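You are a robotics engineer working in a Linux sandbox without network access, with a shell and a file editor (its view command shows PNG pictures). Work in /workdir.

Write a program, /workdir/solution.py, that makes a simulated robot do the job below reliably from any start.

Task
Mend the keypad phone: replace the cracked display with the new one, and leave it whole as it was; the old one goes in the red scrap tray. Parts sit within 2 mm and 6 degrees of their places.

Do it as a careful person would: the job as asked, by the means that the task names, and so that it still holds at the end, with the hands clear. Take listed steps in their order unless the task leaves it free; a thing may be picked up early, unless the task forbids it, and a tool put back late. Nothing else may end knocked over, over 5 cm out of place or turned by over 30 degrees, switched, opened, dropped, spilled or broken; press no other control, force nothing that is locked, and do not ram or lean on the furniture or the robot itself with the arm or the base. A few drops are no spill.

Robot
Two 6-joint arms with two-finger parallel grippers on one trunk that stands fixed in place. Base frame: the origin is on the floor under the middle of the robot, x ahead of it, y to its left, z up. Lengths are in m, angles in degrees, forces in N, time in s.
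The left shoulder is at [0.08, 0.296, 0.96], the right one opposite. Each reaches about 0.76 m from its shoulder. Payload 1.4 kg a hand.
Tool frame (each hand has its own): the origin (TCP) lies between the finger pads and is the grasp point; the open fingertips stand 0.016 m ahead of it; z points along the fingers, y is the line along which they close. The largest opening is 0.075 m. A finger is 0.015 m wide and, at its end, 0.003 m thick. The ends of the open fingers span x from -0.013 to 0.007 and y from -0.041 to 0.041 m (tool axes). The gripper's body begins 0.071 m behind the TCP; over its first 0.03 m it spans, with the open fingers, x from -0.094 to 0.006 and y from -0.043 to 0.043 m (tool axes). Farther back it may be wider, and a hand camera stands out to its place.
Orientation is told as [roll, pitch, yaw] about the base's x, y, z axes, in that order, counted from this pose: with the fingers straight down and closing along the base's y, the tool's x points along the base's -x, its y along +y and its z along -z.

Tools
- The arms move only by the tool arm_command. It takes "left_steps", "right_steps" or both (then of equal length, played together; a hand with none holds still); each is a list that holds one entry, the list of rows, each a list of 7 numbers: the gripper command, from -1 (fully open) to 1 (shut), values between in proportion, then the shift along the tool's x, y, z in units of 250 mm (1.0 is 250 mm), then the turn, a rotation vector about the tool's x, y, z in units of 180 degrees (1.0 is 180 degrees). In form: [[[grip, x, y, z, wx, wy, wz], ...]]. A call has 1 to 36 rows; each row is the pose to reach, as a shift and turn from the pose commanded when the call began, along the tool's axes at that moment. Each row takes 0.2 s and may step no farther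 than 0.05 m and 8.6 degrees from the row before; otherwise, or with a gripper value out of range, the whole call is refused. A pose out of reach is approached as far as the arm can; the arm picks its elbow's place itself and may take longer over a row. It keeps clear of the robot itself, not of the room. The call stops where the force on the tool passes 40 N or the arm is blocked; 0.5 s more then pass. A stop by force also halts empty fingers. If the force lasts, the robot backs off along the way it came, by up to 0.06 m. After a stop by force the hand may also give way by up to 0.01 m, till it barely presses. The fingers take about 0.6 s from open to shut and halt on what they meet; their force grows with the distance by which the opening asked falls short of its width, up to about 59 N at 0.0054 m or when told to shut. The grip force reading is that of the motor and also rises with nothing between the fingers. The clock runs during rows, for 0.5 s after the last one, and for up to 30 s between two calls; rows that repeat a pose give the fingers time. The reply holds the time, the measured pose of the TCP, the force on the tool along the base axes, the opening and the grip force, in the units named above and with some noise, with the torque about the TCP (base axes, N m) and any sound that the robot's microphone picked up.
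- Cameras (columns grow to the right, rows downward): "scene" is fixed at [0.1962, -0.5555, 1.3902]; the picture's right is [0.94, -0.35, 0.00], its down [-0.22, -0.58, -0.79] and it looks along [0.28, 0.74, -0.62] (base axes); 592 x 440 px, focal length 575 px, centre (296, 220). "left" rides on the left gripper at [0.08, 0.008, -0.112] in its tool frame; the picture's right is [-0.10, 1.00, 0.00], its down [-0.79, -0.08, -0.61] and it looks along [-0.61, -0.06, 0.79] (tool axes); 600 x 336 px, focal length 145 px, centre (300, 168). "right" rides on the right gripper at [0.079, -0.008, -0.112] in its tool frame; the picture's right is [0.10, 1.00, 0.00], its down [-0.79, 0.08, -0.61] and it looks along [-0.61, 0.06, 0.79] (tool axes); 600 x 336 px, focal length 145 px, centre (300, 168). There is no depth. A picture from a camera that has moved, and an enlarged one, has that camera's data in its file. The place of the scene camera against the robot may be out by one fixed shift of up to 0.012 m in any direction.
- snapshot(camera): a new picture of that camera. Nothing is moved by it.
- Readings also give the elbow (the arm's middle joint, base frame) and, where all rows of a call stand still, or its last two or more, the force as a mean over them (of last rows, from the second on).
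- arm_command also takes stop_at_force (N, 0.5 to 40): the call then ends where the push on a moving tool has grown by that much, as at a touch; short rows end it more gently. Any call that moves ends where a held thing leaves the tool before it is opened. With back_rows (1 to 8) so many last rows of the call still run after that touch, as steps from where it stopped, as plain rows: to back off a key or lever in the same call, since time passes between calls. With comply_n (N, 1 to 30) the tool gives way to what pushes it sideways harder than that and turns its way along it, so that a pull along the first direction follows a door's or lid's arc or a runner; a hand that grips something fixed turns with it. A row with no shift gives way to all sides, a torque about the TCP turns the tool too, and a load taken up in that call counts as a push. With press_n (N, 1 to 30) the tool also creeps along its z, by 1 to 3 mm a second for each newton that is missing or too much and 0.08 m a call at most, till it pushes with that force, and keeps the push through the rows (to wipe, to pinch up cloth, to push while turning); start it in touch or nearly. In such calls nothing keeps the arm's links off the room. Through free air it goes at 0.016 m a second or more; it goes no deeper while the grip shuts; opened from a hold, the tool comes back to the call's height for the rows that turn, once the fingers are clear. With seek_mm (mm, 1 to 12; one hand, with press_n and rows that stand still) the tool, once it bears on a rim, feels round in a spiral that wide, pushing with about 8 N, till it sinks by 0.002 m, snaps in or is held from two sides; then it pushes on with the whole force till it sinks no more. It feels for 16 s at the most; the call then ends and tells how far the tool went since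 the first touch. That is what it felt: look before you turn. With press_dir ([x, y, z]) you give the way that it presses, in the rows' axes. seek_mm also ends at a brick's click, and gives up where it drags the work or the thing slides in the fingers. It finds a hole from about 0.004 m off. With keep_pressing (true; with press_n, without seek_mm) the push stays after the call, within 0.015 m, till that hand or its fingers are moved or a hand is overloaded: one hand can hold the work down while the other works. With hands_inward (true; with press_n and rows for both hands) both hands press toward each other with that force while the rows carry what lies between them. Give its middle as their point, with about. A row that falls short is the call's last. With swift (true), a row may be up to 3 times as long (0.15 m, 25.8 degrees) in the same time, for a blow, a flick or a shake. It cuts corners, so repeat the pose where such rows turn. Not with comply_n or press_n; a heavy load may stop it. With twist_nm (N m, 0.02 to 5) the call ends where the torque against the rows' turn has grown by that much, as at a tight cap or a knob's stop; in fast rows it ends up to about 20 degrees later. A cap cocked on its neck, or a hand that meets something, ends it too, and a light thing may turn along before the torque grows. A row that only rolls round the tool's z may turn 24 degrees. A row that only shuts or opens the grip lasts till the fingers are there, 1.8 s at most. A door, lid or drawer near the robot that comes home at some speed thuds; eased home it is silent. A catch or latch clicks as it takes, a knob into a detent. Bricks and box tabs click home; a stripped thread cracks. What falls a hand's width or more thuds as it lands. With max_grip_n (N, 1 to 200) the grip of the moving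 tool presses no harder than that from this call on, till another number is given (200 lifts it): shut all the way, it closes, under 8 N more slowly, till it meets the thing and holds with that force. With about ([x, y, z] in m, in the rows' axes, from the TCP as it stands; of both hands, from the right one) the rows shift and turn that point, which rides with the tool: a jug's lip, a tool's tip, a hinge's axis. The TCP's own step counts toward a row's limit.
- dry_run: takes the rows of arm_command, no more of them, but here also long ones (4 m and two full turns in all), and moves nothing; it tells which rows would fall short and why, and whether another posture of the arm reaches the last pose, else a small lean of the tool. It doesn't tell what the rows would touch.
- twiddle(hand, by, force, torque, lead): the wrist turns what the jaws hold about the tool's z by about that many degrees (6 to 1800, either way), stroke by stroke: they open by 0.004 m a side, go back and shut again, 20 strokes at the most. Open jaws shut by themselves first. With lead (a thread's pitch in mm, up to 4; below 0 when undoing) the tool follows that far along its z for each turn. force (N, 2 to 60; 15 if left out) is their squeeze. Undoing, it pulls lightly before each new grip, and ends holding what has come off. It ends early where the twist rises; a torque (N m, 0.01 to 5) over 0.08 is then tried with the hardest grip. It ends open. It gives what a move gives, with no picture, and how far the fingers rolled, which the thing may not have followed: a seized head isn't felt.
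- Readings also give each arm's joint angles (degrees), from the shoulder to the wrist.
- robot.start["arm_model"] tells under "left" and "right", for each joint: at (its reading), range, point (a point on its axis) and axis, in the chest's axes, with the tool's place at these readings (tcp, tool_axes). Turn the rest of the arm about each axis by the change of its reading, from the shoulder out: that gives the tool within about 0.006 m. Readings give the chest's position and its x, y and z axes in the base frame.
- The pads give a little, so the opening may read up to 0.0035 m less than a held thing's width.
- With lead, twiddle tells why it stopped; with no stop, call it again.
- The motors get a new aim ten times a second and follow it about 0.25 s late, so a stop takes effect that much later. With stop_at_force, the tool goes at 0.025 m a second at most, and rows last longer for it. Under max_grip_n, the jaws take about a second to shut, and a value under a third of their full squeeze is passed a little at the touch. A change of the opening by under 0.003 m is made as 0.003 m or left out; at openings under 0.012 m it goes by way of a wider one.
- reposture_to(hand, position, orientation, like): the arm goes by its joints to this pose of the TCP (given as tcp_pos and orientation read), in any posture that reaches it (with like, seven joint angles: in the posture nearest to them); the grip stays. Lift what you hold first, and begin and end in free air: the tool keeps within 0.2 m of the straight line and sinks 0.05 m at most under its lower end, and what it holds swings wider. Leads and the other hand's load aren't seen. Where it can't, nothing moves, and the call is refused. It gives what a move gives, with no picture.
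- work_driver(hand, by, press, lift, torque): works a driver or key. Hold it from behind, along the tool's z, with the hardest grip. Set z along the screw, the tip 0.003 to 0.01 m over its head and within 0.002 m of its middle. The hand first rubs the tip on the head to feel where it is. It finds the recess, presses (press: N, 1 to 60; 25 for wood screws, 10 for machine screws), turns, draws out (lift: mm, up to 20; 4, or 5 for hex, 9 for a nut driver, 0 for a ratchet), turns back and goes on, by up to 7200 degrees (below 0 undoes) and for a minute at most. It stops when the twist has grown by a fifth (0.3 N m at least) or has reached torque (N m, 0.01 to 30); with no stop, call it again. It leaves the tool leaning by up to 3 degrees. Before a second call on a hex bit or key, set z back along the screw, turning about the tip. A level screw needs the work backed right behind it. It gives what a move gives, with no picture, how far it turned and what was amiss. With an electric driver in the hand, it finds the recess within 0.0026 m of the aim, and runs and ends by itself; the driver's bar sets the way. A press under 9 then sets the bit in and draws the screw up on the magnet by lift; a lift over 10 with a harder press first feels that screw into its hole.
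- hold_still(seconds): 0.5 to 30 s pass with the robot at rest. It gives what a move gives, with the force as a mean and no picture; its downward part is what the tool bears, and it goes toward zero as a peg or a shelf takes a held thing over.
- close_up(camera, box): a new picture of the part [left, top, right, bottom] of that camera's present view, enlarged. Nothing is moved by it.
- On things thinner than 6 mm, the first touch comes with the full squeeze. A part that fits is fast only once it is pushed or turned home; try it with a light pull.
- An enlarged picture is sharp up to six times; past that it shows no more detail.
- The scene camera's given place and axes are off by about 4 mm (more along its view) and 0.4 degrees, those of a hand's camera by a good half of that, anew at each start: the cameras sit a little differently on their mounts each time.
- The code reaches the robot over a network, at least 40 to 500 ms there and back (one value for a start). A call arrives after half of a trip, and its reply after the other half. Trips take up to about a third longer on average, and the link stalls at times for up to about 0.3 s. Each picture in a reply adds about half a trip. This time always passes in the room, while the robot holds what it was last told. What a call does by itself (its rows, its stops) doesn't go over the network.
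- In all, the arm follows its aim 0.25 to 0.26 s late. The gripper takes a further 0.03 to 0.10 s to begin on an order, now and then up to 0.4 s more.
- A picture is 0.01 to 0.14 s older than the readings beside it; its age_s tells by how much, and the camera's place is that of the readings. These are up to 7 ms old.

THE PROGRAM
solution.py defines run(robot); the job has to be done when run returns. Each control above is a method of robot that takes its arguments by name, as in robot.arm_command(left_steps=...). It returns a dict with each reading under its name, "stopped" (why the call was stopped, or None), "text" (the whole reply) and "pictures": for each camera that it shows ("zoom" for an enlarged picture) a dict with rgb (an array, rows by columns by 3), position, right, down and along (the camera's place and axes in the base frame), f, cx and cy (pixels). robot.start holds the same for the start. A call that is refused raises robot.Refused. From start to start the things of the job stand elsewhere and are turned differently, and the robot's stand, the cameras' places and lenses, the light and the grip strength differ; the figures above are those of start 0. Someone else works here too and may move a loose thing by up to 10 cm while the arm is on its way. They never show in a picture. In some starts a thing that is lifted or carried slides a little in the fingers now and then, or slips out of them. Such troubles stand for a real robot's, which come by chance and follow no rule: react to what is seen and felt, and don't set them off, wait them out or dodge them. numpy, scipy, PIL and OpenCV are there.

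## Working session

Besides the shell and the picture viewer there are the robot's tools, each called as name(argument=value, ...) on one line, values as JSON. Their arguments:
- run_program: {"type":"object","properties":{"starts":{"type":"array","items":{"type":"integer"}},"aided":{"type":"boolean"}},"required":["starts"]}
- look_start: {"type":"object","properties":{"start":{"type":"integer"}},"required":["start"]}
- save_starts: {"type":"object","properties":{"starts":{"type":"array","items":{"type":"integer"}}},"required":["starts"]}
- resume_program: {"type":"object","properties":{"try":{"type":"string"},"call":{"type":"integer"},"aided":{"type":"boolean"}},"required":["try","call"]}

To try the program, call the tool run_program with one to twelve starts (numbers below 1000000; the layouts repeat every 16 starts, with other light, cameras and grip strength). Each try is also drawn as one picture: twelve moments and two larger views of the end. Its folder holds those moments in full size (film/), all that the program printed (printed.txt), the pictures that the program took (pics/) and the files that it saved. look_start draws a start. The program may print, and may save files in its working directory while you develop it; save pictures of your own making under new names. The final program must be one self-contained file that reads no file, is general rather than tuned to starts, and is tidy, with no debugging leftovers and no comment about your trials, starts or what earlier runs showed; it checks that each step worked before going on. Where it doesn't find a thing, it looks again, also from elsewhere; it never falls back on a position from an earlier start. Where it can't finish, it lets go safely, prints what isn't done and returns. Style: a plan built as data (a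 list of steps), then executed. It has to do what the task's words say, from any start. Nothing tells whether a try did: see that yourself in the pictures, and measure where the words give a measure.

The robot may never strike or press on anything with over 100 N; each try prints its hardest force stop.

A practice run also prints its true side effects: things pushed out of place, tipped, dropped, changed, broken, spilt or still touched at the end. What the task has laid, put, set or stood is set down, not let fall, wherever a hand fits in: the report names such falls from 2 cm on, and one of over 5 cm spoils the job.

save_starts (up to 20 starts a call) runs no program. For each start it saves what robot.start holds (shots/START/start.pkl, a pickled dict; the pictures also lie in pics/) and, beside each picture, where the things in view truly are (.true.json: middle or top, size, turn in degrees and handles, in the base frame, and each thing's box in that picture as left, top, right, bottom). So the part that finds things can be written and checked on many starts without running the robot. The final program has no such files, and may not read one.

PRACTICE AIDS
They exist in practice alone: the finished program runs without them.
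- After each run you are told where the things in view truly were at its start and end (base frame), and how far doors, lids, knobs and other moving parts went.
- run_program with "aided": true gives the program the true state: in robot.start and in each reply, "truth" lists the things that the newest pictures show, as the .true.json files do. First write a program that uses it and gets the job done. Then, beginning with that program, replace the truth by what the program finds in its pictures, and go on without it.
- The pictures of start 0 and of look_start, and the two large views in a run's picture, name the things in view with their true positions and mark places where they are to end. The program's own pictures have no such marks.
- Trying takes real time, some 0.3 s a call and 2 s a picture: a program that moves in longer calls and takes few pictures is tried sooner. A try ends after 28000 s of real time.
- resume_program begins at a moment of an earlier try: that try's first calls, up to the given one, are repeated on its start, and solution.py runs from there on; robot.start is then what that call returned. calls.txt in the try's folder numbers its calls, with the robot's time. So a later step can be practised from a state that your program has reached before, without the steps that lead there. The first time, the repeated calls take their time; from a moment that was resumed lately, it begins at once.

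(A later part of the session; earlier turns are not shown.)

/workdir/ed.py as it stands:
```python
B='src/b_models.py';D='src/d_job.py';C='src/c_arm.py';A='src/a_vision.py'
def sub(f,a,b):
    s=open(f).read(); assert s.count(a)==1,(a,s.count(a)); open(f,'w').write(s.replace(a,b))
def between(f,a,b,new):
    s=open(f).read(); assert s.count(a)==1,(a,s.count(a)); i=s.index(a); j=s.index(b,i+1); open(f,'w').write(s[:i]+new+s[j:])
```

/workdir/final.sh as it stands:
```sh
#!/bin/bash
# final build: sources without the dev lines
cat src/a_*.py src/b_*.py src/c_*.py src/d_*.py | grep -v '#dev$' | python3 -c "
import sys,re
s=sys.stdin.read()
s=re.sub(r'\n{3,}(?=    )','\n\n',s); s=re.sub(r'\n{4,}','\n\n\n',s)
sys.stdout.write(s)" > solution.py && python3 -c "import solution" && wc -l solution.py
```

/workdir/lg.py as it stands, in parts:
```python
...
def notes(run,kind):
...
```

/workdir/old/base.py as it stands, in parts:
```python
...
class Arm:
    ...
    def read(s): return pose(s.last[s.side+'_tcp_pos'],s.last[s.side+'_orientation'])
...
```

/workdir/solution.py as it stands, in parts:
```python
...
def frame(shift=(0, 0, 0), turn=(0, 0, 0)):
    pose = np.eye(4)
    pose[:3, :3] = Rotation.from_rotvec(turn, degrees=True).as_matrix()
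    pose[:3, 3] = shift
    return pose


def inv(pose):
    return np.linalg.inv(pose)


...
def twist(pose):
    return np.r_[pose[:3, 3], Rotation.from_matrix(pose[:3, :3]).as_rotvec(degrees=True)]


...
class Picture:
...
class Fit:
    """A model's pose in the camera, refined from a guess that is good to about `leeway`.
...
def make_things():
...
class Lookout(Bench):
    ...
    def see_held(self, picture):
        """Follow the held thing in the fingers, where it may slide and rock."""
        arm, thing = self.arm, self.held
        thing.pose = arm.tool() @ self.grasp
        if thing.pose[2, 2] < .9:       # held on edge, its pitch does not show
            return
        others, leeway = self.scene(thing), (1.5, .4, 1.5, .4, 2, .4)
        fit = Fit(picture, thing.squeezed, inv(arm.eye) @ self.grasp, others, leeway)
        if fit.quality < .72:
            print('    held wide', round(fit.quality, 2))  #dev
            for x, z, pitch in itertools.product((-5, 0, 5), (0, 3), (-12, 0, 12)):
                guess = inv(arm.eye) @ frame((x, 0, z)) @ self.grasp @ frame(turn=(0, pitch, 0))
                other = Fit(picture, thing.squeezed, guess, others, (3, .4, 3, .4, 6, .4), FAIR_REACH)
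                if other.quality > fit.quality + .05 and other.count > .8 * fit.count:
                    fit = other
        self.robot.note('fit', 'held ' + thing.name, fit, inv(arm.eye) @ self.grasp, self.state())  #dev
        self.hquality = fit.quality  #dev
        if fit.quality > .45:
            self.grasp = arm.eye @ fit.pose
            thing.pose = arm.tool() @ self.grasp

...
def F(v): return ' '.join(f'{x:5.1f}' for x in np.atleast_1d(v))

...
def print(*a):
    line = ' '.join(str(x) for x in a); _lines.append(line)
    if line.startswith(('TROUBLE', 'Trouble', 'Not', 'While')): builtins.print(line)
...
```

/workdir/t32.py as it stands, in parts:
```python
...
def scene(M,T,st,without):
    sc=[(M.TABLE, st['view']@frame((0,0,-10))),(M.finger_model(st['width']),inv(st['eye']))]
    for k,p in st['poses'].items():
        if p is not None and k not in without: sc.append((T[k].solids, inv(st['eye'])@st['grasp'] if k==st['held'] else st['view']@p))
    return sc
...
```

```bash
cd /workdir && cat src/d_job.py | sed -n 521,1030p
```

```text
        if (hand @ [0, 1, -.5]).max() > BEHIND or low < LOWEST:
            return np.inf
        for other in self.things.values():
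            if other.pose is not None and other is not self.held:
                if other.touches(knuckles, 1) or (low < CLEAR and other.touches(hand, 15)):
                    return np.inf
        elbows = []
        for height in (CRUISE + 5 - min(low, (tool @ TIPS)[2, 3]), -10):
            angles = arm.angles_for(raised(tool, height))
            if angles is None or abs(angles[5]) > 112 or angles[2] < 32:
                return np.inf
            elbows.append(angles[2])
        return np.interp(min(elbows), (32, 42, 62), (20, 8, 0)) + 30 * (low < CLEAR)

    def crowding(self, thing, tool):
        """How ill the fingers fit in beside a part that lies on other things."""
        fingers = np.vstack([corners(finger_model(opening))
                             for opening in np.arange(thing.opening, thing.width, -3)])
        headroom = self.headroom(apply(thing.pose @ tool, fingers[fingers[:, 2] > -20]), thing).min()
        return 10 * max(0, .5 - headroom)

    def grasps_at(self, thing, pose):
        """The ways in which a part can be held at a pose, the easiest first: (cost, arm, tool)."""
        ways = [(cost + self.strain(arm, pose @ tool), arm, tool) for arm, tool, cost in self.grasps(thing)]
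        if thing.askew and pose is thing.pose:
            ways = [(cost + self.crowding(thing, tool), arm, tool)
                    for cost, arm, tool in ways if cost < np.inf]
        return sorted((way for way in ways if way[0] < np.inf), key=lambda way: way[0])

    def ways_to_carry(self, thing):
        if thing is self.held:
            return [(0, self.arm, inv(self.grasp))]
        return self.grasps_at(thing, thing.pose)

    def easiest(self, ways, pose):
        """The one of these ways that is the easiest if it has to do at another pose as well."""
        best = (np.inf, None, None)
        for cost, arm, tool in ways:
            if cost < best[0]:
                best = min(best, (cost + self.strain(arm, pose @ tool), arm, tool), key=lambda way: way[0])
        return best

    def direct(self, thing, goal):
        """Whether a part had best go to a pose without being put down on the way."""
        ways = self.ways_to_carry(thing)
        ends = max((end[0][0] for end in (ways, self.grasps_at(thing, goal)) if end), default=0)
        return self.easiest(ways, goal)[0] < ends + DETOUR

    def handiest(self, thing, places):
        """The one of these poses to which a part is most easily brought."""
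        def cost(place):
            afresh = [way[0] + 2 * DETOUR for way in self.grasps_at(thing, place)]
            return min([self.easiest(ways, place)[0]] + afresh)

        ways = self.ways_to_carry(thing)
        return min(places, key=cost)

    def choose_sides(self, thing):
        """Have a display taken by its other pair of sides if that is much easier."""
        costs = {}
        for _ in range(2):
            ways = self.grasps_at(thing, thing.pose) if abs(thing.pose[2, 1]) < .7 else []
            costs[thing.turned] = ways[0][0] if ways else np.inf
            thing.turn()
        print('  sides', costs)  #dev
        if thing.turned != (costs[True] + DETOUR / 2 < costs[False]):
            thing.turn()

    def place_in_tray(self, thing):
        floor = raised(self.things['tray'].pose, 4)
        return self.handiest(thing, [floor @ flat(0, 0, 0, yaw) for yaw in range(0, 180, 30)])

    def spot_for(self, thing, goal=None, pitch=None):
        """A spot kept for a part, easy to reach from where it is and, if given, from its goal.

        It will lie there as it does now, unless a pitch is given.
        """
        ways, spot = self.ways_to_carry(thing), self.spots.get(thing.name)
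        tipped = thing.tipped(90 * quarters(thing.pose) if pitch is None else pitch)
        if spot is not None and self.is_free(thing, spot, 0) and self.easiest(ways, spot @ tipped)[1]:
            return spot @ tipped
        near = (thing.pose if goal is None else (thing.pose + goal) / 2)[:2, 3]
        step, yaws = (10, [0]) if goal is None else (20, [0, 45, -45, 90])
        if thing.askew:
            step, yaws = 30, [0, 45, -45, 90, -90, 135, -135, 180]
        points = itertools.product(range(-280, 281, step), range(-160, 1, step), yaws)
        legs = [ways] + ([] if goal is None else [self.grasps_at(thing, goal)])
        legs = [[way for way in leg if apply(tipped @ way[2], HAND)[:, 2].min() > LOWEST] for leg in legs]
        floor, best = sum(leg[0][0] if leg else np.inf for leg in legs), (np.inf, None)
        for x, y, yaw in sorted(points, key=lambda point: np.linalg.norm(point[:2] - near)):
            spot, cost = flat(x, y, 0, yaw), np.linalg.norm((x, y) - near) / 25
            if cost + floor < best[0] and self.is_free(thing, spot, 6):
                cost += sum(self.easiest(leg[:12], spot @ tipped)[0] for leg in legs)
                if cost < best[0]:
                    best = (cost, spot)
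        if best[1] is None:
            raise Trouble('there is no room to put the %s down' % thing.name)
        self.spots[thing.name] = best[1]
        print('  spot', thing.name, self.easiest(ways, best[1] @ tipped)[1].side, F(twist(best[1])), F(best[0]))  #dev
        return best[1] @ tipped


# ---------------------------------------------------------------- handling

class Handler(Planner):
    """Picks parts up, puts them down and seats them, and recovers those that went astray."""

    def use(self, arm):
        """Make an arm the working one."""
        if arm is not self.arm:
            self.rest(self.arm)
            if not arm.calibrated:
                arm.state[12:16] = self.arm.state[12:16]
            self.arm = arm
            arm.settle()
            self.take_bearings()

    def come_down(self, goal, look, limits):
        """Lower the hand to a pose till its fingertips are seen to be there. Tells if they got near.

        Moving fingers shake the joints loose, so open ones are closed a little before the look.
        """
        arm, opening, trim = self.arm, self.arm.opening, np.zeros(3)
        for attempt in range(7):
            if attempt:
                arm.opening = opening
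                self.checked(arm.move(raised(frame(trim) @ goal(), 8), 6))
            aim = goal()
            self.checked(arm.move(frame(trim) @ aim, 3))
            if self.held is None:
                arm.opening = opening - 8
                arm.ease(.45)
            miss = gap(aim @ TIPS, arm.tool() @ TIPS)
            print('     try', F(miss))  #dev
            trim = np.clip(trim - .3 * miss[:3], -2, 2)
            if (np.abs(miss) < 1.5 * np.array(limits)).all():
                look()
                miss = gap(goal() @ TIPS, arm.tool() @ TIPS)
                print('     at ', F(miss), round(self.quality, 2))  #dev
                if (np.abs(miss) < limits).all():
                    break
        return np.abs(miss[:3]).max() < 4

    def seize(self, thing, arm, tool):
        """Close an arm's fingers on a part."""
        self.use(arm)
        depth = thing.height - thing.hold
        self.travel(raised(thing.pose @ tool, 45), thing.opening)
        self.locate(thing)
        self.checked(arm.move(raised(thing.pose @ tool, 14), 10))
        self.locate(thing)
        limits = (2, 2, np.clip(.35 * depth, .5, 1.2), 2, 2, 2)
        if not self.come_down(lambda: thing.pose @ tool, lambda: self.locate(thing), limits):
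            thing.shunned.append(tool)
            raise Trouble('the fingers could not get round the %s' % thing.name)
        arm.sounds = ''  #dev
        arm.grip(0, rows=7, max_grip_n=thing.squeeze)
        miss = gap(thing.pose @ tool @ TIPS, arm.tool() @ TIPS)
        print('   grip', F(arm.width), F(miss))  #dev
        if not -3.5 < arm.width - thing.width < 1.2 or miss[2] > .7 * depth:
            if arm.width > thing.width + 1.2 and miss[2] > -.5:
                thing.hold += .4
            arm.grip(thing.opening)
            raise Trouble('the fingers missed the %s' % thing.name)
        self.held, self.grasp = thing, inv(tool) @ frame(-(inv(thing.pose)[:3, :3] @ miss[:3]) * [1, 0, 1])

    def pull_up(self):
        """Lift the held part in one stroke, since a push fit that lingers in its seat snaps in again."""
        arm, seated = self.arm, self.held.seated
        start = arm.tool()
        for _ in range(2):
            self.checked(arm.send([raised(arm.aim, lift) for lift in range(5, 41, 5)]))
            if gap(start, arm.tool())[2] > 8:
                break
        print('   pull', F(gap(start, arm.tool())[2]), _, arm.sounds)  #dev
        self.travel(self.above(start))
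        self.inspect_held()
        if seated:
            self.check_parted()

    def let_go(self):
        """Release the held part where it bears, and rise from it."""
        arm, thing = self.arm, self.held
        arm.ease(.6)
        thing.pose, self.held, self.aboard = arm.tool() @ self.grasp, None, []
        arm.grip(thing.opening)
        self.checked(arm.move(raised(arm.tool(), 25), 6))

    def set_down(self, place):
        """Lower the held thing till it bears on what is under it, and let it go."""
        arm, thing = self.arm, self.held
        self.travel(self.above(place @ inv(self.grasp)))
        self.inspect_held()
        self.checked(arm.move(raised(place @ inv(self.grasp), 12 if place[2, 2] > .99 else 20), 10))
        goal = place @ inv(self.grasp)
        self.checked(arm.move(raised(goal, -2), 3))
        for _ in range(6):
            height = arm.tool()[2, 3]
            self.checked(arm.send([raised(arm.aim, -depth) for depth in (2.5, 5, 7.5)]))
            if height - arm.tool()[2, 3] < 2.5:
                break
        print('   down', _, F(gap(goal, arm.tool())), F(arm.force))  #dev
        self.let_go()
        thing.askew = place[2, 2] < .99
        if thing.askew:
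            self.lost = thing
            self.search(thing, thing.pose[:3, 3], 60)
        else:
            thing.pose = flat(*thing.pose[:2, 3], place[2, 3], heading(thing.pose))
            self.locate(thing)

    def offer(self, feel):
        """Lower the held part lightly onto its seat. Tells if it has dropped in."""
        arm, thing = self.arm, self.held
        self.checked(arm.move(raised(thing.seat @ inv(self.grasp), thing.rim + 10), 6))
        self.watch_seat(thing)
        out = thing.seat[:2, 3] - arm.shoulder()
        hover = frame(np.r_[-.4 * out / np.linalg.norm(out), thing.rim + 2.5]) @ thing.seat
        if not self.come_down(lambda: hover @ inv(self.grasp), lambda: self.watch_seat(thing),
                              (.8, .8, 2, 1, 1, 1)):
            return False
        if feel:
            arm.press(8, 3, seek_mm=2)
            self.checked(None)
        else:
            self.checked(arm.send([raised(arm.aim, -depth) for depth in np.arange(3, thing.rim + 17, 3)]))
        self.watch_seat(thing)
        miss = gap(thing.seat, thing.pose)
        print('   offered', F(miss), round(self.quality, 2), round(self.hquality, 2), F(arm.force[2]))  #dev
        propped = max(0, thing.rim - (inv(self.grasp) @ TIPS)[2, 3])    # by fingertips on the rim
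        return (np.abs(miss[:3]) < ((1.3, 1.3, 2.6) if thing.snaps else (.95, .95, 1.4 + propped))).all()

    def insert(self):
        """Put the held part into its seat."""
        arm, thing = self.arm, self.held
        self.travel(self.above(thing.seat @ inv(self.grasp)))
        self.watch_seat(thing)
        arm.snapped, forces = False, [22, 30, 30]
        arm.sounds = ''  #dev
        for attempt in range(8):
            dropped_in = self.offer(feel=attempt == 5)
            if dropped_in and thing.snaps and not arm.snapped:
                before = self.grasp  #dev
                arm.press(forces.pop(0), 22)
                self.checked(None)
                self.watch_seat(thing)
                print('   pressed', F(gap(thing.seat, thing.pose)), 'slip', F(twist(inv(before) @ self.grasp)))  #dev
            home = arm.snapped if thing.snaps else dropped_in
            if home or not forces:
                break
        if not home:
            thing.refusals += 1
            raise Trouble('the %s would not go into its seat' % thing.name)
        self.let_go()
        if thing.snaps:
            thing.pose = thing.seat
        thing.askew = not (thing.snaps and arm.snapped and self.is_home(thing))
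        if thing.askew:
            thing.pose = thing.pose.copy()
            self.locate(thing)
        if not thing.seated:
            raise Trouble('the %s did not go home' % thing.name)

    def take(self, thing, goal):
        """Get a part into a hand that can carry it to a pose."""
        _, arm, tool = self.easiest(self.ways_to_carry(thing), goal)
        if arm is None:
            raise Trouble('the %s is out of reach' % thing.name)
        if thing is not self.held:
            print('  carry', thing.name, arm.side, F(twist(tool @ DOWN)[3:]), F(_))  #dev
            self.seize(thing, arm, tool)
            self.pull_up()

    def park(self, thing, goal=None, pitch=None):
        """Put a part on a free spot of the table."""
        spot = self.spot_for(thing, goal, pitch)
        self.take(thing, spot)
        self.set_down(spot)

    def fetch(self, thing, goal):
        """Get a part ready to go to a pose, by way of the table if need be."""
        if not self.direct(thing, goal):
            self.park(thing, goal)
        self.take(thing, goal)

    def stand_up(self, thing):
        """Tip a toppled part back by a quarter; where the hand cannot lean so far, move it first."""
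        toppled = quarters(thing.pose)
        pitch = 90 * toppled - np.sign(toppled) * (75 if thing.slender else 40)
        try:
            self.spot_for(thing, pitch=pitch)
        except Trouble:
            self.park(thing, flat(0, -120, 0) @ thing.tipped(pitch))
        else:
            self.park(thing, pitch=pitch)

    def flip(self, thing):
        """Turn up a part that lies on its face: held lightly on edge, it is tripped over an end block."""
        middle = frame((0, 0, thing.height / 2))
        on_edge = frame((88, 0, 16 + thing.half_length), (0, 105, 0)) @ inv(middle)
        place = self.handiest(thing, [flat(0, 0, 0, end) @ on_edge for end in (0, 180)])
        self.fetch(thing, place)
        arm, start = self.arm, place @ inv(self.grasp)
        self.travel(start)
        self.watch_jig(place, thing)
        self.checked(arm.move(start, 3))
        arm.grip(0, max_grip_n=3)
        for share in (.2, .35, .45):
            self.checked(arm.move(frame(place[:3, 3] * [-share, 0, 0]) @ start, 3))
        arm.grip(0, max_grip_n=thing.squeeze)
        self.grasp = self.grasp @ middle @ frame(turn=(0, -35, 0)) @ inv(middle)
        self.park(thing, pitch=67)

    def rescue(self, thing):
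        """Lay a part on the table that has toppled, or that the fingers can take only crosswise."""
        for _ in range(6):
            if thing is not self.held:
                if thing.askew and 'display' in thing.name:
                    self.choose_sides(thing)
                elif thing.turned:
                    thing.turn()
                if 'cracked' in thing.name and abs(quarters(thing.pose)) == 2:
                    thing.turn_over()
            if not (thing.turned or quarters(thing.pose)):
                return
            self.spots.pop(thing.name, None)
            if abs(quarters(thing.pose)) == 2 and not thing.slender:
                self.flip(thing)
            elif quarters(thing.pose):
                self.stand_up(thing)
            else:
                self.park(thing)
        raise Trouble('the %s could not be laid down' % thing.name)

    def put_phone_back(self):
        """Lay the phone that hangs on the held part back into the jig, and press it home by its middle."""
        part, cover = self.held, self.things['cover']
        middle = cover if cover in self.aboard else part
        if not self.offer(feel=False):
            raise Trouble('the phone would not go back into the jig')
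        self.let_go()
        part.pose = part.seat
        self.seize(middle, *self.grasps_at(middle, middle.seat)[0][1:])
        self.arm.press(30, 22)
        self.let_go()
        middle.pose = middle.seat

    def recover(self):
        """Get the hand up and away from whatever went wrong, and find what has gone astray."""
        arm = self.arm
        arm.settle()
        if self.held is None and arm.opening == 0:
            arm.grip(min(WIDE_OPEN, arm.width + 15))
        self.travel(self.above(arm.tool()))
        if self.aboard:
            self.put_phone_back()
        if self.lost is not None:
            self.search(self.lost, self.lost.pose[:3, 3], 130)
        for thing in self.things.values():
            if thing.askew or thing.turned:
                self.rescue(thing)


# ---------------------------------------------------------------- the job

class Repair(Handler):
    """The steps of the plan. Each may be repeated until it has worked."""

    def find_phone(self):
        """Search the table for the phone, and move the arm's frame to its jig."""
        arm, phone = self.arm, self.assembly(*self.seated())
        self.rest(self.arms[1])
        for x, y in ((430, 100), (480, -80), (480, 280), (330, 100)):
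            if not self.gaze_at(np.array([x, y, TABLE_HEIGHTS[0]]), 340):
                continue
            picture, start = self.snapshot(), copy.deepcopy((arm.state, arm.doubt))
            for height in TABLE_HEIGHTS:
                for pose in sightings(picture, arm.view(), phone, height, (200, 700, y - 300, y + 300),
                                      range(0, 360, 15), count=3, grain=3):
                    arm.state[12:16] = np.r_[inv(pose)[:3, 3], heading(inv(pose))]
                    arm.doubt[12:16, 12:16] = np.diag([100, 100, 10, 10]) ** 2
                    if self.see_jig(arm.look(1.2 * corners(phone)), 20, least=.7):
                        return
                    arm.state, arm.doubt = copy.deepcopy(start)
        raise Trouble('the phone was not found')

    def find(self, name, anchor, *shift):
        """Find a thing, searching round a point that is given by another thing and a shift from it."""
        self.search(self.things[name], self.things[anchor].pose[:2, 3] + shift, 150)

    def make_room(self):
        """Keep a spot on the table for every part that will have to be put down."""
        self.map_table()
        self.arms[1].state[12:16] = self.arm.state[12:16]
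        old, new = self.things['cracked display'], self.things['new display']
        for thing, goal in ((old, self.place_in_tray(old)), (new, new.seat)):
            if not self.direct(thing, goal):
                self.spot_for(thing, goal)
        for name in ('cover', 'bottom guard', 'keypad', 'top guard', 'retainer'):
            self.spot_for(self.things[name])

    def take_off(self, name):
        """Take a part off the phone and lay it aside."""
        thing = self.things[name]
        if thing is self.held or thing.seated or thing.askew:
            self.park(thing)

    def scrap(self, name):
        """Lay a part in the tray."""
        thing, tray = self.things[name], self.things['tray']
        if not self.in_tray(thing):
            self.fetch(thing, self.place_in_tray(thing))
            self.travel(self.above(self.place_in_tray(thing) @ inv(self.grasp)))
            self.locate(tray)
            self.set_down(self.place_in_tray(thing))
        if not self.in_tray(thing):
            raise Trouble('the %s did not end up in the tray' % name)
        self.spots.pop(name, None)

    def put_on(self, name, *over):
        """Seat a part. If it has refused, begin afresh; if it did so twice, also with the one below."""
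        thing = self.things[name]
        if thing is self.held and thing.refusals:
            self.take_off(name)
        for below in over:
            if thing.refusals == 2 or not self.things[below].seated:
                self.fetch(self.things[below], self.things[below].seat)
                self.insert()
        if not thing.seated:
            self.fetch(thing, thing.seat)
            self.insert()
        self.spots.pop(name, None)

    def check(self, *names):
        """Look at the whole phone once more."""
        self.take_bearings()
        for name in names:
            if not self.is_home(self.things[name]):
                raise Trouble('the %s does not show in its seat' % name)

    def withdraw(self):
        self.rest(self.arm)

    def give_up(self):
        """Put down what is held and take the hand away, as far as that can be done."""
        for action in (self.arm.settle, lambda: self.held and self.set_down(self.spot_for(self.held)),
                       self.withdraw):
            try:
                action()
            except (Trouble, self.robot.Refused) as trouble:
                print('While giving up:', trouble)


ATTEMPTS = 10
PLAN = [
    ('find_phone',),
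    ('take_bearings',),
    ('find', 'board', 'jig', -170, -40),
    ('find', 'new display', 'board', 0, 0),
    ('find', 'tray', 'jig', 280, 0),
    ('make_room',),
    ('take_off', 'top guard'),
    ('take_off', 'bottom guard'),
    ('take_off', 'cover'),
    ('take_off', 'keypad'),
    ('take_off', 'retainer'),
    ('scrap', 'cracked display'),
    ('put_on', 'new display'),
    ('put_on', 'retainer', 'new display'),
    ('put_on', 'keypad'),
    ('put_on', 'cover', 'keypad'),
    ('put_on', 'top guard'),
    ('put_on', 'bottom guard'),
    ('check', 'cover', 'keypad', 'top guard', 'bottom guard'),
    ('withdraw',),
]


def carry_out(repair, action, *names):
    """Do a step of the plan, recovering and trying again after trouble. Tells if it worked."""
    for attempt in range(ATTEMPTS):
        print(action, *names, repair.robot.n, repair.robot.last['clock'], round(time.process_time()))  #dev
        try:
            if attempt:
                repair.recover()
            getattr(repair, action)(*names)
            return True
        except (Trouble, repair.robot.Refused) as trouble:
            print('Trouble in %s: %s' % (wording(action, *names), trouble))
    return False


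def wording(action, *names):
    return ' '.join([action.replace('_', ' '), *names[:1]])


def run(robot):
    repair = Repair(robot)
    for number, step in enumerate(PLAN):
        if not carry_out(repair, *step):
            repair.give_up()
            print('Not done:', '; '.join(wording(*step) for step in PLAN[number:]))
            return
    print('Done: the phone is whole with the new display, and the cracked one is in the tray.')
```

```bash
cd /workdir && cat t31.py; echo ------; cat t32.py; grep -c "held wide" runs/067_*/dev.txt runs/063_*/dev.txt
```

```text
from solution import *
from builtins import print
from lg import *
import glob, pickle
out=[]
for run in sorted(glob.glob('runs/0[456]*')):
    if run[5:8] not in ('048','049','052','063','067'): continue
    for n in notes(run[5:], 'fit'):
        if not n[2].startswith('held'): continue
        d = twist(inv(n[4]) @ n[3]['pose'])
        out.append((run[5:], n[0], n[2][5:], d, n[3]['quality'], n[3]['count']))
        if (np.abs(d[:3]).max() > 2 or abs(d[4]) > 5) and n[3]['quality'] > .45: print(run[5:], n[0], n[2][5:], F(d[[0,2,4]]), round(n[3]['quality'],2), n[3]['count'])
import collections
for name in sorted(set(o[2] for o in out)):
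    q=np.array([o[4] for o in out if o[2]==name]); print(name, len(q), np.percentile(q,[1,5,25,50]), (q<.45).sum())
n=[n for n in notes('067_start189','fit') if n[0]==81][0]
print(F(twist(inv(n[5]['view'])@n[3]['pose'])), F(twist(inv(n[5]['view'])@n[4])), F(twist(inv(n[5]['view']))))
------
import sys; sys.path.insert(0,'old')
import sol_min as O, solution as N
from lg import *
import glob, itertools, collections
from solution import F, twist, inv, frame
def scene(M,T,st,without):
    sc=[(M.TABLE, st['view']@frame((0,0,-10))),(M.finger_model(st['width']),inv(st['eye']))]
    for k,p in st['poses'].items():
        if p is not None and k not in without: sc.append((T[k].solids, inv(st['eye'])@st['grasp'] if k==st['held'] else st['view']@p))
    return sc
if __name__=='__main__':
    TT={M:M.make_things() for M in(O,N)}; R=collections.defaultdict(list)
    for run in sorted(glob.glob('runs/067_*'))[::2]+['runs/067_start189']:
        for n in notes(run[5:],'fit')[::3]:
            kind=n[2].split()[0]
            if kind not in('jig','held','loose','home') or len(n)<6: continue
            st=n[5];P=N.Picture(n[1]);res=[]
            for M in(O,N):
                T=TT[M];name=n[2][len(kind)+1:]
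                if kind=='jig':
                    names=[k for k in st['seated'] if k!=st['held']];solids=[s.moved(T[k].seat) for k in names for s in T[k].solids]
                else: names=[name];solids=T[name].squeezed if kind=='held' else T[name].solids
                res.append(M.Fit(P,solids,n[3]['pose'],scene(M,T,st,names),(1.5,.4,1.5,.4,2,.4) if kind=='held' else (3,3,3,1.5,1.5,1.5),(3,2,2)))
            R[n[2]].append([res[1].quality-res[0].quality,res[1].count/max(1,res[0].count),np.abs(twist(inv(res[0].pose)@res[1].pose)[:3]).max()])
    for k,v in sorted(R.items()):
        v=np.array(v);print(k.ljust(22),len(v),'dq %.3f %.3f %.3f'%(v[:,0].min(),v[:,0].mean(),v[:,0].max()),'count x%.2f %.2f'%(v[:,1].mean(),v[:,1].max()),'shift %.2f'%v[:,2].max())
    n=[n for n in notes('067_start189','fit') if n[0]==81][0]
    f=N.Fit(N.Picture(n[1]),TT[N]['bottom guard'].solids,n[3]['pose'],scene(N,TT[N],n[5],['bottom guard']),(5,5,3,1.5,1.5,5));print(f.quality,f.count)
runs/067_start160/dev.txt:1
runs/067_start161/dev.txt:1
runs/067_start170/dev.txt:0
runs/067_start175/dev.txt:0
runs/067_start180/dev.txt:2
runs/067_start181/dev.txt:0
runs/067_start184/dev.txt:1
runs/067_start185/dev.txt:1
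runs/067_start187/dev.txt:1
runs/067_start188/dev.txt:2
runs/067_start189/dev.txt:9
runs/067_start191/dev.txt:0
runs/063_start162/dev.txt:4
runs/063_start163/dev.txt:0
runs/063_start164/dev.txt:2
runs/063_start165/dev.txt:0
runs/063_start166/dev.txt:0
runs/063_start167/dev.txt:3
runs/063_start168/dev.txt:1
runs/063_start169/dev.txt:0
runs/063_start171/dev.txt:1
runs/063_start172/dev.txt:3
runs/063_start173/dev.txt:2
runs/063_start174/dev.txt:2
```

```bash
cd /workdir && cat > t33.py <<'EOF'
import solution as N
from lg import *
import glob, itertools
from solution import F, twist, inv, frame
from t32 import scene
T=N.make_things()
for run in sorted(glob.glob('runs/067_*')+glob.glob('runs/063_*')):
    for n in notes(run[5:],'fit'):
        if not n[2].startswith('held') or len(n)<6: continue
        d = twist(inv(n[4]) @ n[3]['pose'])
        if n[3]['quality']>=.72 and not (np.abs(d[:3]).max() > 1.5 or abs(d[4]) > 4): continue
        st=n[5]; name=n[2][5:]; P=N.Picture(n[1]); th=T[name]; others=scene(N,T,st,[name])
        fit=N.Fit(P,th.squeezed,n[4],others,(1.5,.4,1.5,.4,2,.4))
        s='%s %3d %-15s narrow %.2f %3d %s'%(run[5:],n[0],name,fit.quality,fit.count,F(twist(inv(n[4])@fit.pose)[[0,2,4]]))
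        if fit.quality<.72:
            grasp=st['eye']@n[4]; best=fit
            for x,z,p in itertools.product((-5,0,5),(0,3),(-12,0,12)):
                g=inv(st['eye'])@frame((x,0,z))@grasp@frame(turn=(0,p,0))
                o=N.Fit(P,th.squeezed,g,others,(3,.4,3,.4,6,.4),N.FAIR_REACH)
                if o.quality>best.quality+.05 and o.count>.8*best.count: best=o
            if best is not fit: s+=' wide %.2f %3d %s'%(best.quality,best.count,F(twist(inv(n[4])@best.pose)[[0,2,4]]))
        print(s)
EOF
timeout 550 python3 t33.py
```

```text
063_start162  72 bottom guard    narrow 0.69 154   0.0   0.3   0.5 wide 0.85 146   3.0   0.1 -13.3
063_start162  73 bottom guard    narrow 0.00   0   0.0  -0.0   0.0
063_start162  75 bottom guard    narrow 0.66 143  -0.0   0.2  -0.0 wide 0.98 314   7.3  -8.3 -17.8
063_start164  43 top guard       narrow 0.00   0  -0.0   0.0  -0.0
063_start164 163 retainer        narrow 0.66 123   0.4   0.0  -0.4
063_start166 383 cover           narrow 0.88 271   0.0  -2.5   0.5
063_start167 139 keypad          narrow 0.68 357   0.1  -0.2  -0.3
063_start167 142 keypad          narrow 0.71 376   0.1  -0.2   0.7
063_start167 296 keypad          narrow 0.71 378   0.2  -0.3  -0.3
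063_start168  82 bottom guard    narrow 0.00   0   0.0  -0.0   0.0
063_start171 130 keypad          narrow 0.65 348  -0.6  -0.3  -0.3 wide 0.71 351  -0.8  -0.6   1.5
063_start172  43 top guard       narrow 0.00   0   0.0   0.0   0.0
063_start172  74 bottom guard    narrow 0.92 202  -0.4  -1.6  -1.1
063_start172 153 retainer        narrow 0.70 126   0.6  -0.0  -0.2
063_start172 484 bottom guard    narrow 0.93 199  -0.4  -1.9  -0.9
063_start173  84 bottom guard    narrow 0.00   0   0.0   0.0  -0.0
063_start173 172 retainer        narrow 0.60 113   0.3   0.4  -0.6
063_start174  68 bottom guard    narrow 0.00   0   0.0   0.0  -0.0
063_start174 116 keypad          narrow 0.72 385  -0.1   0.3  -0.3
067_start160 142 retainer        narrow 0.61 108   0.4   0.4  -0.3 wide 0.70 126   0.8   0.9  -0.3
067_start160 359 top guard       narrow 0.88 190  -0.1  -1.7   1.4
067_start161  64 bottom guard    narrow 0.00   0  -0.0   0.0   0.0
067_start180  41 top guard       narrow 0.00   0   0.0   0.0   0.0
067_start180  66 bottom guard    narrow 0.91 158   1.7   0.3  -2.6
067_start180  67 bottom guard    narrow 0.00   0   0.0   0.0   0.0
067_start184  71 bottom guard    narrow 0.00   0   0.0   0.0   0.0
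067_start187 133 keypad          narrow 0.69 379   0.1   0.3  -0.1
067_start188  44 top guard       narrow 0.00   0  -0.0   0.0   0.0
067_start188 458 cover           narrow 0.83 342  -0.1  -3.5   0.0
067_start188 535 bottom guard    narrow 0.94 197  -0.4  -1.9  -0.9
067_start189  68 bottom guard    narrow 0.69 151   0.0  -0.0   0.2 wide 0.89 136   4.7  -3.2 -12.3
067_start189  69 bottom guard    narrow 0.00   0   0.0   0.0   0.0
067_start189  72 bottom guard    narrow 0.64 134   0.1  -0.1   0.1 wide 0.96 304   6.4  -5.8 -18.2
067_start189 144 retainer        narrow 0.45  81  -0.1   0.1  -0.3 wide 0.50  91   0.5   1.0  -0.9
067_start189 232 new display     narrow 0.70  74   0.3   0.2  -1.7
067_start189 285 retainer        narrow 0.72  60   0.1   0.1  -0.0
067_start189 454 bottom guard    narrow 0.48  78   0.0  -0.3   0.2
```

```bash
cd /workdir && cat fits.py; grep -n "take_off bottom guard" -A22 runs/067_start189/dev.txt | head -50; grep -n "take_off bottom guard" -A22 runs/063_start162/dev.txt | head -40
```

```text
# python3 fits.py RUN pattern [from to] : overlay of logged fits
from solution import *
from lg import *
import re
def overlay(pic,fit,tag):
    P=Picture(pic);im=pic['rgb'].copy()
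    if 'points' in fit:
        for p,g in zip(P.project(apply(fit['pose'],fit['points'])),fit['good']):
            cv2.circle(im,(int(round(p[0]*16)),int(round(p[1]*16))),14,(0,255,0) if g else (255,0,255),-1,cv2.LINE_AA,4)
    cv2.putText(im,tag+f" q{fit['quality']:.2f} n{fit['count']}",(4,16),0,.55,(0,0,0),3);cv2.putText(im,tag+f" q{fit['quality']:.2f} n{fit['count']}",(4,16),0,.55,(255,255,255),1)
    return im
if __name__=='__main__':
    a,b=(int(sys.argv[3]),int(sys.argv[4])) if len(sys.argv)>4 else (0,1e9)
    N=[n for n in notes(sys.argv[1],'fit') if re.search(sys.argv[2],n[2]) and a<=n[0]<=b]
    if len(N)>12: N=[N[int(i)] for i in np.linspace(0,len(N)-1,12)]
    sheet([overlay(n[1],n[3],f'{n[0]} {n[2]}') for n in N],'m.png',3 if len(N)>4 else 2,1 if len(N)>4 else 1.5)
36:take_off bottom guard 50 94.0 22
37-  carry bottom guard right   0.0   0.0   0.0   3.0
38-  eye  77.8  -8.3 -113.7 -30.5 -27.7  81.2 0.84
39-     try   0.3   0.2   0.5  -0.0  -0.1   0.0
40-     at   -0.2   0.1   0.3  -0.1   0.0   0.0 0.92
41-   grip  57.4  -0.2  -0.2   0.0  -0.1  -0.0   0.1
42-   pull  25.1 0 pop
43-    held wide 0.69
44-   held   4.7   0.0  -3.2   0.0 -12.3  -0.1 0.89
45-   hanging 0.14 62
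46-    held wide 0.0
47-    held wide 0.64
48-   held   6.1   0.0  -7.1   0.0 -14.8  -0.0 0.92
49-   down 2   0.0  -1.5 -13.0  -0.5   1.5  -0.4  -4.4  -0.9   6.7
50-take_off cover 81 160.9 33
51-  carry cover right   0.0   0.0 180.0   0.7
52-     try  -0.2  -1.7  -1.6  -0.3  -0.1   0.1
53-     at    0.1  -0.9  -1.7  -0.3  -0.1  -0.0 0.89
54-     try   0.9  -0.2   0.7  -0.2  -0.1   0.1
55-     at    1.3  -0.6   0.5  -0.2  -0.2   0.1 0.88
56-   grip  51.1   1.4  -0.5   0.3  -0.2  -0.3   0.1
57-   pull  24.6 0 pop
58-   held   0.2  -0.1  -0.7  -0.0  -0.4  -0.1 0.87
38:take_off bottom guard 55 73.6 17
39-  carry bottom guard left   0.0   0.0   0.0   0.0
40-     try  -0.9  -1.6  -2.7  -0.4   0.2   0.0
41-     try   1.2   0.5   0.7   0.1  -0.1  -0.0
42-     at    1.2   1.2   0.8   0.1  -0.2  -0.0 0.96
43-   grip  57.2   1.0   0.5   0.9  -0.0  -0.1  -0.0
44-   pull  -2.6 16 pop
45-    held wide 0.69
46-   held   3.0   0.2   0.1  -0.0 -13.3   0.0 0.85
47-    held wide 0.0
48-    held wide 0.66
49-   held  -1.7   0.3  -1.0   0.0  11.8  -0.0 0.94
50-   down 0  -0.7   0.7  -0.2   0.1   0.2   0.1  -0.2   0.5   5.6
51-take_off cover 82 114.6 25
52-  carry cover left   0.0   0.0   0.0   0.0
53-     try  -1.7  -1.4  -0.7  -0.4   0.3   0.1
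54-     at   -1.2  -1.0  -0.8  -0.3   0.2   0.1 0.93
55-   grip  51.3  -0.5   0.2  -1.0  -0.0   0.1   0.1
56-   pull  -8.6 26 pop
57-   held   0.5   0.0  -0.3  -0.0  -0.1  -0.1 0.9
58-   held  -0.4   0.1   0.4  -0.0   0.2  -0.0 0.98
59-   down 0  -0.6  -1.8  -0.5  -0.3   0.3  -0.0  -1.6   1.7   9.3
60-take_off keypad 109 149.5 27
```

```bash
cd /workdir && python3 fits.py 067_start189 "held bottom" 0 6
```

```text
Traceback (most recent call last):
  File "/workdir/fits.py", line 16, in <module>
    sheet([overlay(n[1],n[3],f'{n[0]} {n[2]}') for n in N],'m.png',3 if len(N)>4 else 2,1 if len(N)>4 else 1.5)
    ~~~~~^^^^^^^^^^^^^^^^^^^^^^^^^^^^^^^^^^^^^^^^^^^^^^^^^^^^^^^^^^^^^^^^^^^^^^^^^^^^^^^^^^^^^^^^^^^^^^^^^^^^^^
  File "/workdir/lg.py", line 19, in sheet
    Image.fromarray(np.vstack([np.hstack(ims[i:i+cols]) for i in range(0,len(ims),cols)])).save(f)
                    ~~~~~~~~~^^^^^^^^^^^^^^^^^^^^^^^^^^^^^^^^^^^^^^^^^^^^^^^^^^^^^^^^^^^^
ValueError: need at least one array to concatenate
```

```bash
cd /workdir && python3 fits.py 067_start189 "held bottom" 60 80
```

```text
(no output)
```

View /workdir/m.png

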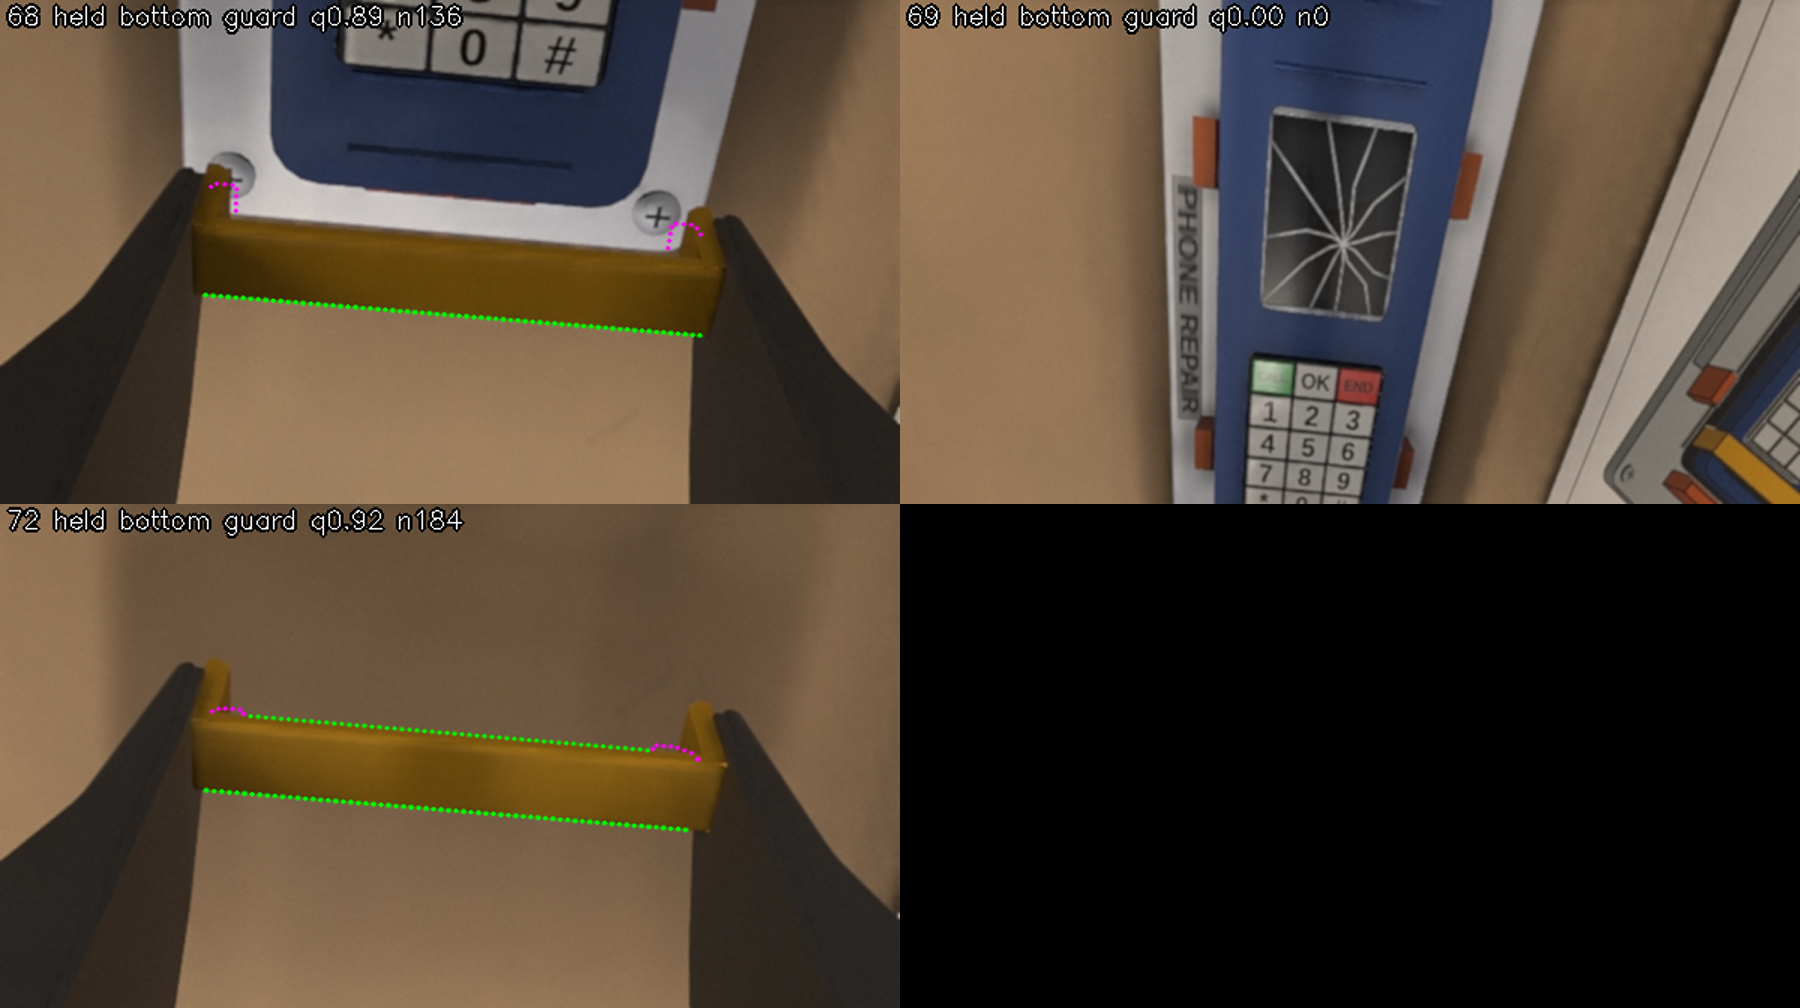

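```bash
cd /workdir && for f in runs/0[3-6]*/dev.txt; do grep -H -A1 "held wide" $f | grep -v "^--" | grep -v "wide 0.0$" | grep -E "held +-?[0-9]|offered|pressed" | awk -v f=$f '{print}' ; done | sed 's/runs\///; s/\/dev.txt//' | awk '{ if ($2=="held" && ( ($3>2||$3<-2) || ($5>2||$5<-2) || ($7>5||$7<-5))) print }' | head -30
```

```text
032_start98-   held  -2.0   0.1   2.0   0.0   5.3   0.0 0.77
044_start111-   held  -0.4  -0.1   4.2   0.1 -11.8   0.0 0.88
044_start111-   held   2.9   0.0   1.4   0.1  -7.3   0.0 0.91
048_start114-   held  -2.0   0.1   1.9   0.0   5.6   0.0 0.73
052_start136-   held  -1.4  -0.1  -1.9  -0.1  20.5   0.1 0.74
052_start136-   held  -4.9   0.2   3.0  -0.1   2.5   0.0 0.77
052_start136-   held  -1.1   0.0  -2.5  -0.0  20.6   0.0 0.76
052_start136-   held   3.1  -0.0  -0.6  -0.2 -13.4   0.1 0.71
052_start136-   held   2.2   0.0  -6.3   0.2  18.2  -0.1 0.75
052_start136-   held   0.8  -0.0   1.0   0.1 -11.4  -0.1 0.78
052_start136-   held  -2.4   0.3  -0.7  -0.1  21.6   0.1 0.75
052_start136-   held  -0.1   0.0  -2.5   0.0  19.6  -0.0 0.78
052_start136-   held   3.1  -0.0  -0.6  -0.0 -13.3   0.0 0.8
052_start136-   held   3.2  -0.0  -8.2  -0.1  17.4   0.1 0.71
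052_start136-   held   0.8   0.0  -4.8   0.1  18.6  -0.0 0.78
052_start136-   held  -3.1   0.0   1.3  -0.0  11.2   0.0 0.6
052_start136-   held  -3.0   0.4  -0.1   0.1  22.1  -0.1 0.77
052_start136-   held   0.8   0.0  -4.8   0.2  18.7  -0.1 0.78
052_start136-   held   5.1  -0.0  -2.1   0.0 -12.5  -0.0 0.73
053_start136-   held   1.1   0.0   1.1  -0.0 -11.0   0.0 0.78
063_start162-   held   3.0   0.2   0.1  -0.0 -13.3   0.0 0.85
063_start162-   held  -1.7   0.3  -1.0   0.0  11.8  -0.0 0.94
067_start189-   held   4.7   0.0  -3.2   0.0 -12.3  -0.1 0.89
067_start189-   held   6.1   0.0  -7.1   0.0 -14.8  -0.0 0.92
```

```bash
cd /workdir && grep -B8 -A6 "held  -0.4  -0.1   4.2" runs/044_start111/dev.txt | cut -c1-110; echo; grep -B8 -A4 "held  -2.0   0.1   1.9" runs/048_start114/dev.txt | cut -c1-110;  echo; grep -B8 -A4 "held   2.9   0.0   1.4" runs/044_start111/dev.txt | cut -c1-110; python3 - <<'EOF'
from solution import *
from builtins import print
from lg import *
for run in ('044_start111','048_start114','032_start98'):
    for n in notes(run,'fit'):
        if n[2].startswith('held'):
            d = twist(inv(n[4]) @ n[3]['pose'])
            if abs(d[4])>5: print(run,n[0],n[2],F(d),round(n[3]['quality'],2),n[3]['count'])
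EOF
```

```text
     at    0.2   0.8   1.2  -0.1  -0.0   0.2 0.73
     try   0.1  -0.6  -0.1  -0.1   0.1  -0.2
   askew  -6.9 -76.5 -16.4 175.1   8.5  -0.3 0.8 0.0
     at    0.1  -0.6  -0.2  -0.2   0.1  -0.1 0.8
   grip  32.1   0.2  -0.8  -0.3  -0.2   0.1  -0.1
   pull  -2.6 16 
   held  -0.3  -0.0  -0.0   0.3  -0.1   0.0 0.85
    held wide 0.57
   held  -0.4  -0.1   4.2   0.1 -11.8   0.0 0.88
   down 0   0.7  -0.6  -3.8  -0.3  -0.5   0.0  -1.3   1.6   7.1
     strewn -187.6 -96.2   5.7 -12.9  -6.3  -1.2 0.5 63  -0.1
     strewn -187.6 -96.2   5.7  -9.9  20.1 177.4 0.5 63  -0.1
     strewn -187.6 -96.2   5.7 -12.9  -6.3  -1.2 0.5 63  -0.1
     strewn -187.6 -96.2   5.7  -9.9  20.1 177.4 0.5 63  -0.1
     strewn -187.6 -96.3   5.9 -13.0  -6.2  -1.2 0.5 63   0.1

  carry keypad left   0.0   0.0   0.0   0.0
     try  -0.3  -0.3   0.1  -0.2   0.0  -0.0
     at   -0.4  -0.1  -0.1  -0.2   0.1  -0.0 0.74
   grip  32.9  -0.5   0.0  -0.2  -0.2   0.1   0.0
   pull  -0.8 16 
    held wide 0.69
   held  -0.3   0.1   0.1  -0.0  -0.1  -0.0 0.69
    held wide 0.57
   held  -2.0   0.1   1.9   0.0   5.6   0.0 0.73
   down 0  -1.1   1.0  -2.1  -0.1   0.1   0.0  -0.3   0.5   5.8
take_off retainer 132 202.7 28
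  carry retainer left   0.0   0.0   0.0   0.0
     try  -0.1  -0.6  -1.3  -0.2   0.1  -0.1

     at   -1.0  -1.0  -1.1  -0.5   0.2   0.3 0.83
     try   1.0  -1.1  -1.5  -0.4  -0.1  -0.1
     try   0.1  -0.5  -0.3  -0.3   0.1  -0.0
   askew -262.6 -81.5 -23.7 172.2  13.5   1.1 0.83 0.0
     at    0.0  -0.3  -0.2  -0.3   0.1   0.3 0.83
   grip  37.0  -1.4  -0.6  -0.6  -0.2   0.4   0.4
   pull  -2.9 11 
    held wide 0.65
   held   2.9   0.0   1.4   0.1  -7.3   0.0 0.91
   held   0.4   0.1   0.0   0.1  -0.1   0.0 0.95
    stopped: stopped in row 10 (left hand): the force on the tool passed its limit at 42 N (the readings are f
TROUBLE 254 the arm was stopped
TROUBLE 257 there is no room to put the new display down
044_start111 161 held new display  -0.4  -0.1   4.2   0.1 -11.8   0.0 0.88 58
044_start111 248 held new display   2.9   0.0   1.4   0.1  -7.3   0.0 0.91 108
048_start114 122 held keypad   2.4  -0.1  -1.9   0.0  -6.2   0.0 0.69 127
048_start114 125 held keypad  -2.0   0.1   1.9   0.0   5.6   0.0 0.73 423
032_start98 114 held keypad   2.6  -0.1  -2.1   0.0  -5.8   0.0 0.71 127
032_start98 117 held keypad  -2.0   0.1   2.0   0.0   5.3   0.0 0.77 397
```

```bash
cd /workdir && python3 - <<'EOF'
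from ed import *
sub(D,"        if fit.quality < .72:\n","        if fit.count and fit.quality < (.72 if thing.askew else .45):   # taken askew, it rocks easily\n")
EOF
rm -rf old/src_ctx11; cp -r src old/src_ctx11; ./final.sh; awk 'length>110' solution.py | head; grep -nE "\bF\(|\btime\b|\.note\(|self\.quality|hquality|\.sounds|\.force\b|#dev|open\(|pickle|truth" solution.py
python3 - <<'EOF'
# crude undefined-name / unused-name check
import ast, builtins, symtable
src=open('/workdir/solution.py').read()
top=symtable.symtable(src,'s','exec')
defined={s.get_name() for s in top.get_symbols() if s.is_assigned() or s.is_imported() or s.is_namespace()}
used=set()
def walk(t):
    for s in t.get_symbols():
        if s.is_referenced() and (s.is_global() or t is top):
            used.add(s.get_name())
            if s.get_name() not in defined and not hasattr(builtins,s.get_name()): print('undefined',s.get_name(),t.get_name())
        if t is not top and t.get_type()=='function' and s.is_local() and not s.is_referenced() and not s.is_parameter() and s.get_name()!='_':
            if not any(s.get_name() in [x.get_name() for x in c.get_symbols()] for c in t.get_children()): print('unused local',s.get_name(),t.get_name())
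    for c in t.get_children(): walk(c)
walk(top)
print('unused globals',defined-used)
tree=ast.parse(src)
stores={n.attr for n in ast.walk(tree) if isinstance(n,ast.Attribute) and isinstance(n.ctx,ast.Store)}
loads={n.attr for n in ast.walk(tree) if isinstance(n,ast.Attribute) and isinstance(n.ctx,ast.Load)}
meths={f.name for c in ast.walk(tree) if isinstance(c,ast.ClassDef) for f in c.body if isinstance(f,ast.FunctionDef)}
print('stored never loaded',stores-loads); print('methods unused',meths-loads)
own={n.attr for n in ast.walk(tree) if isinstance(n,ast.Attribute) and isinstance(n.ctx,ast.Load) and isinstance(n.value,ast.Name) and n.value.id in('self','arm','thing','fit','picture')}
print('loaded never stored',own-stores-meths)
EOF
```

```text
1673 solution.py
241:        self.pose, self.quality, self.count = guess, 0., 0
246:                self.quality = 0.
261:            self.quality, self.count = borne_out.mean(), borne_out.sum()
unused local ends __init__
unused local s finger_model
unused local push ease
unused local y footprint
unused local others likeliest
unused local floor place_in_tray
unused local on_edge flip
unused globals {'run'}
stored never loaded set()
methods unused {'scrap', 'find', 'find_phone', 'put_on', '__init__', 'check', 'make_room'}
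loaded never stored set()
```

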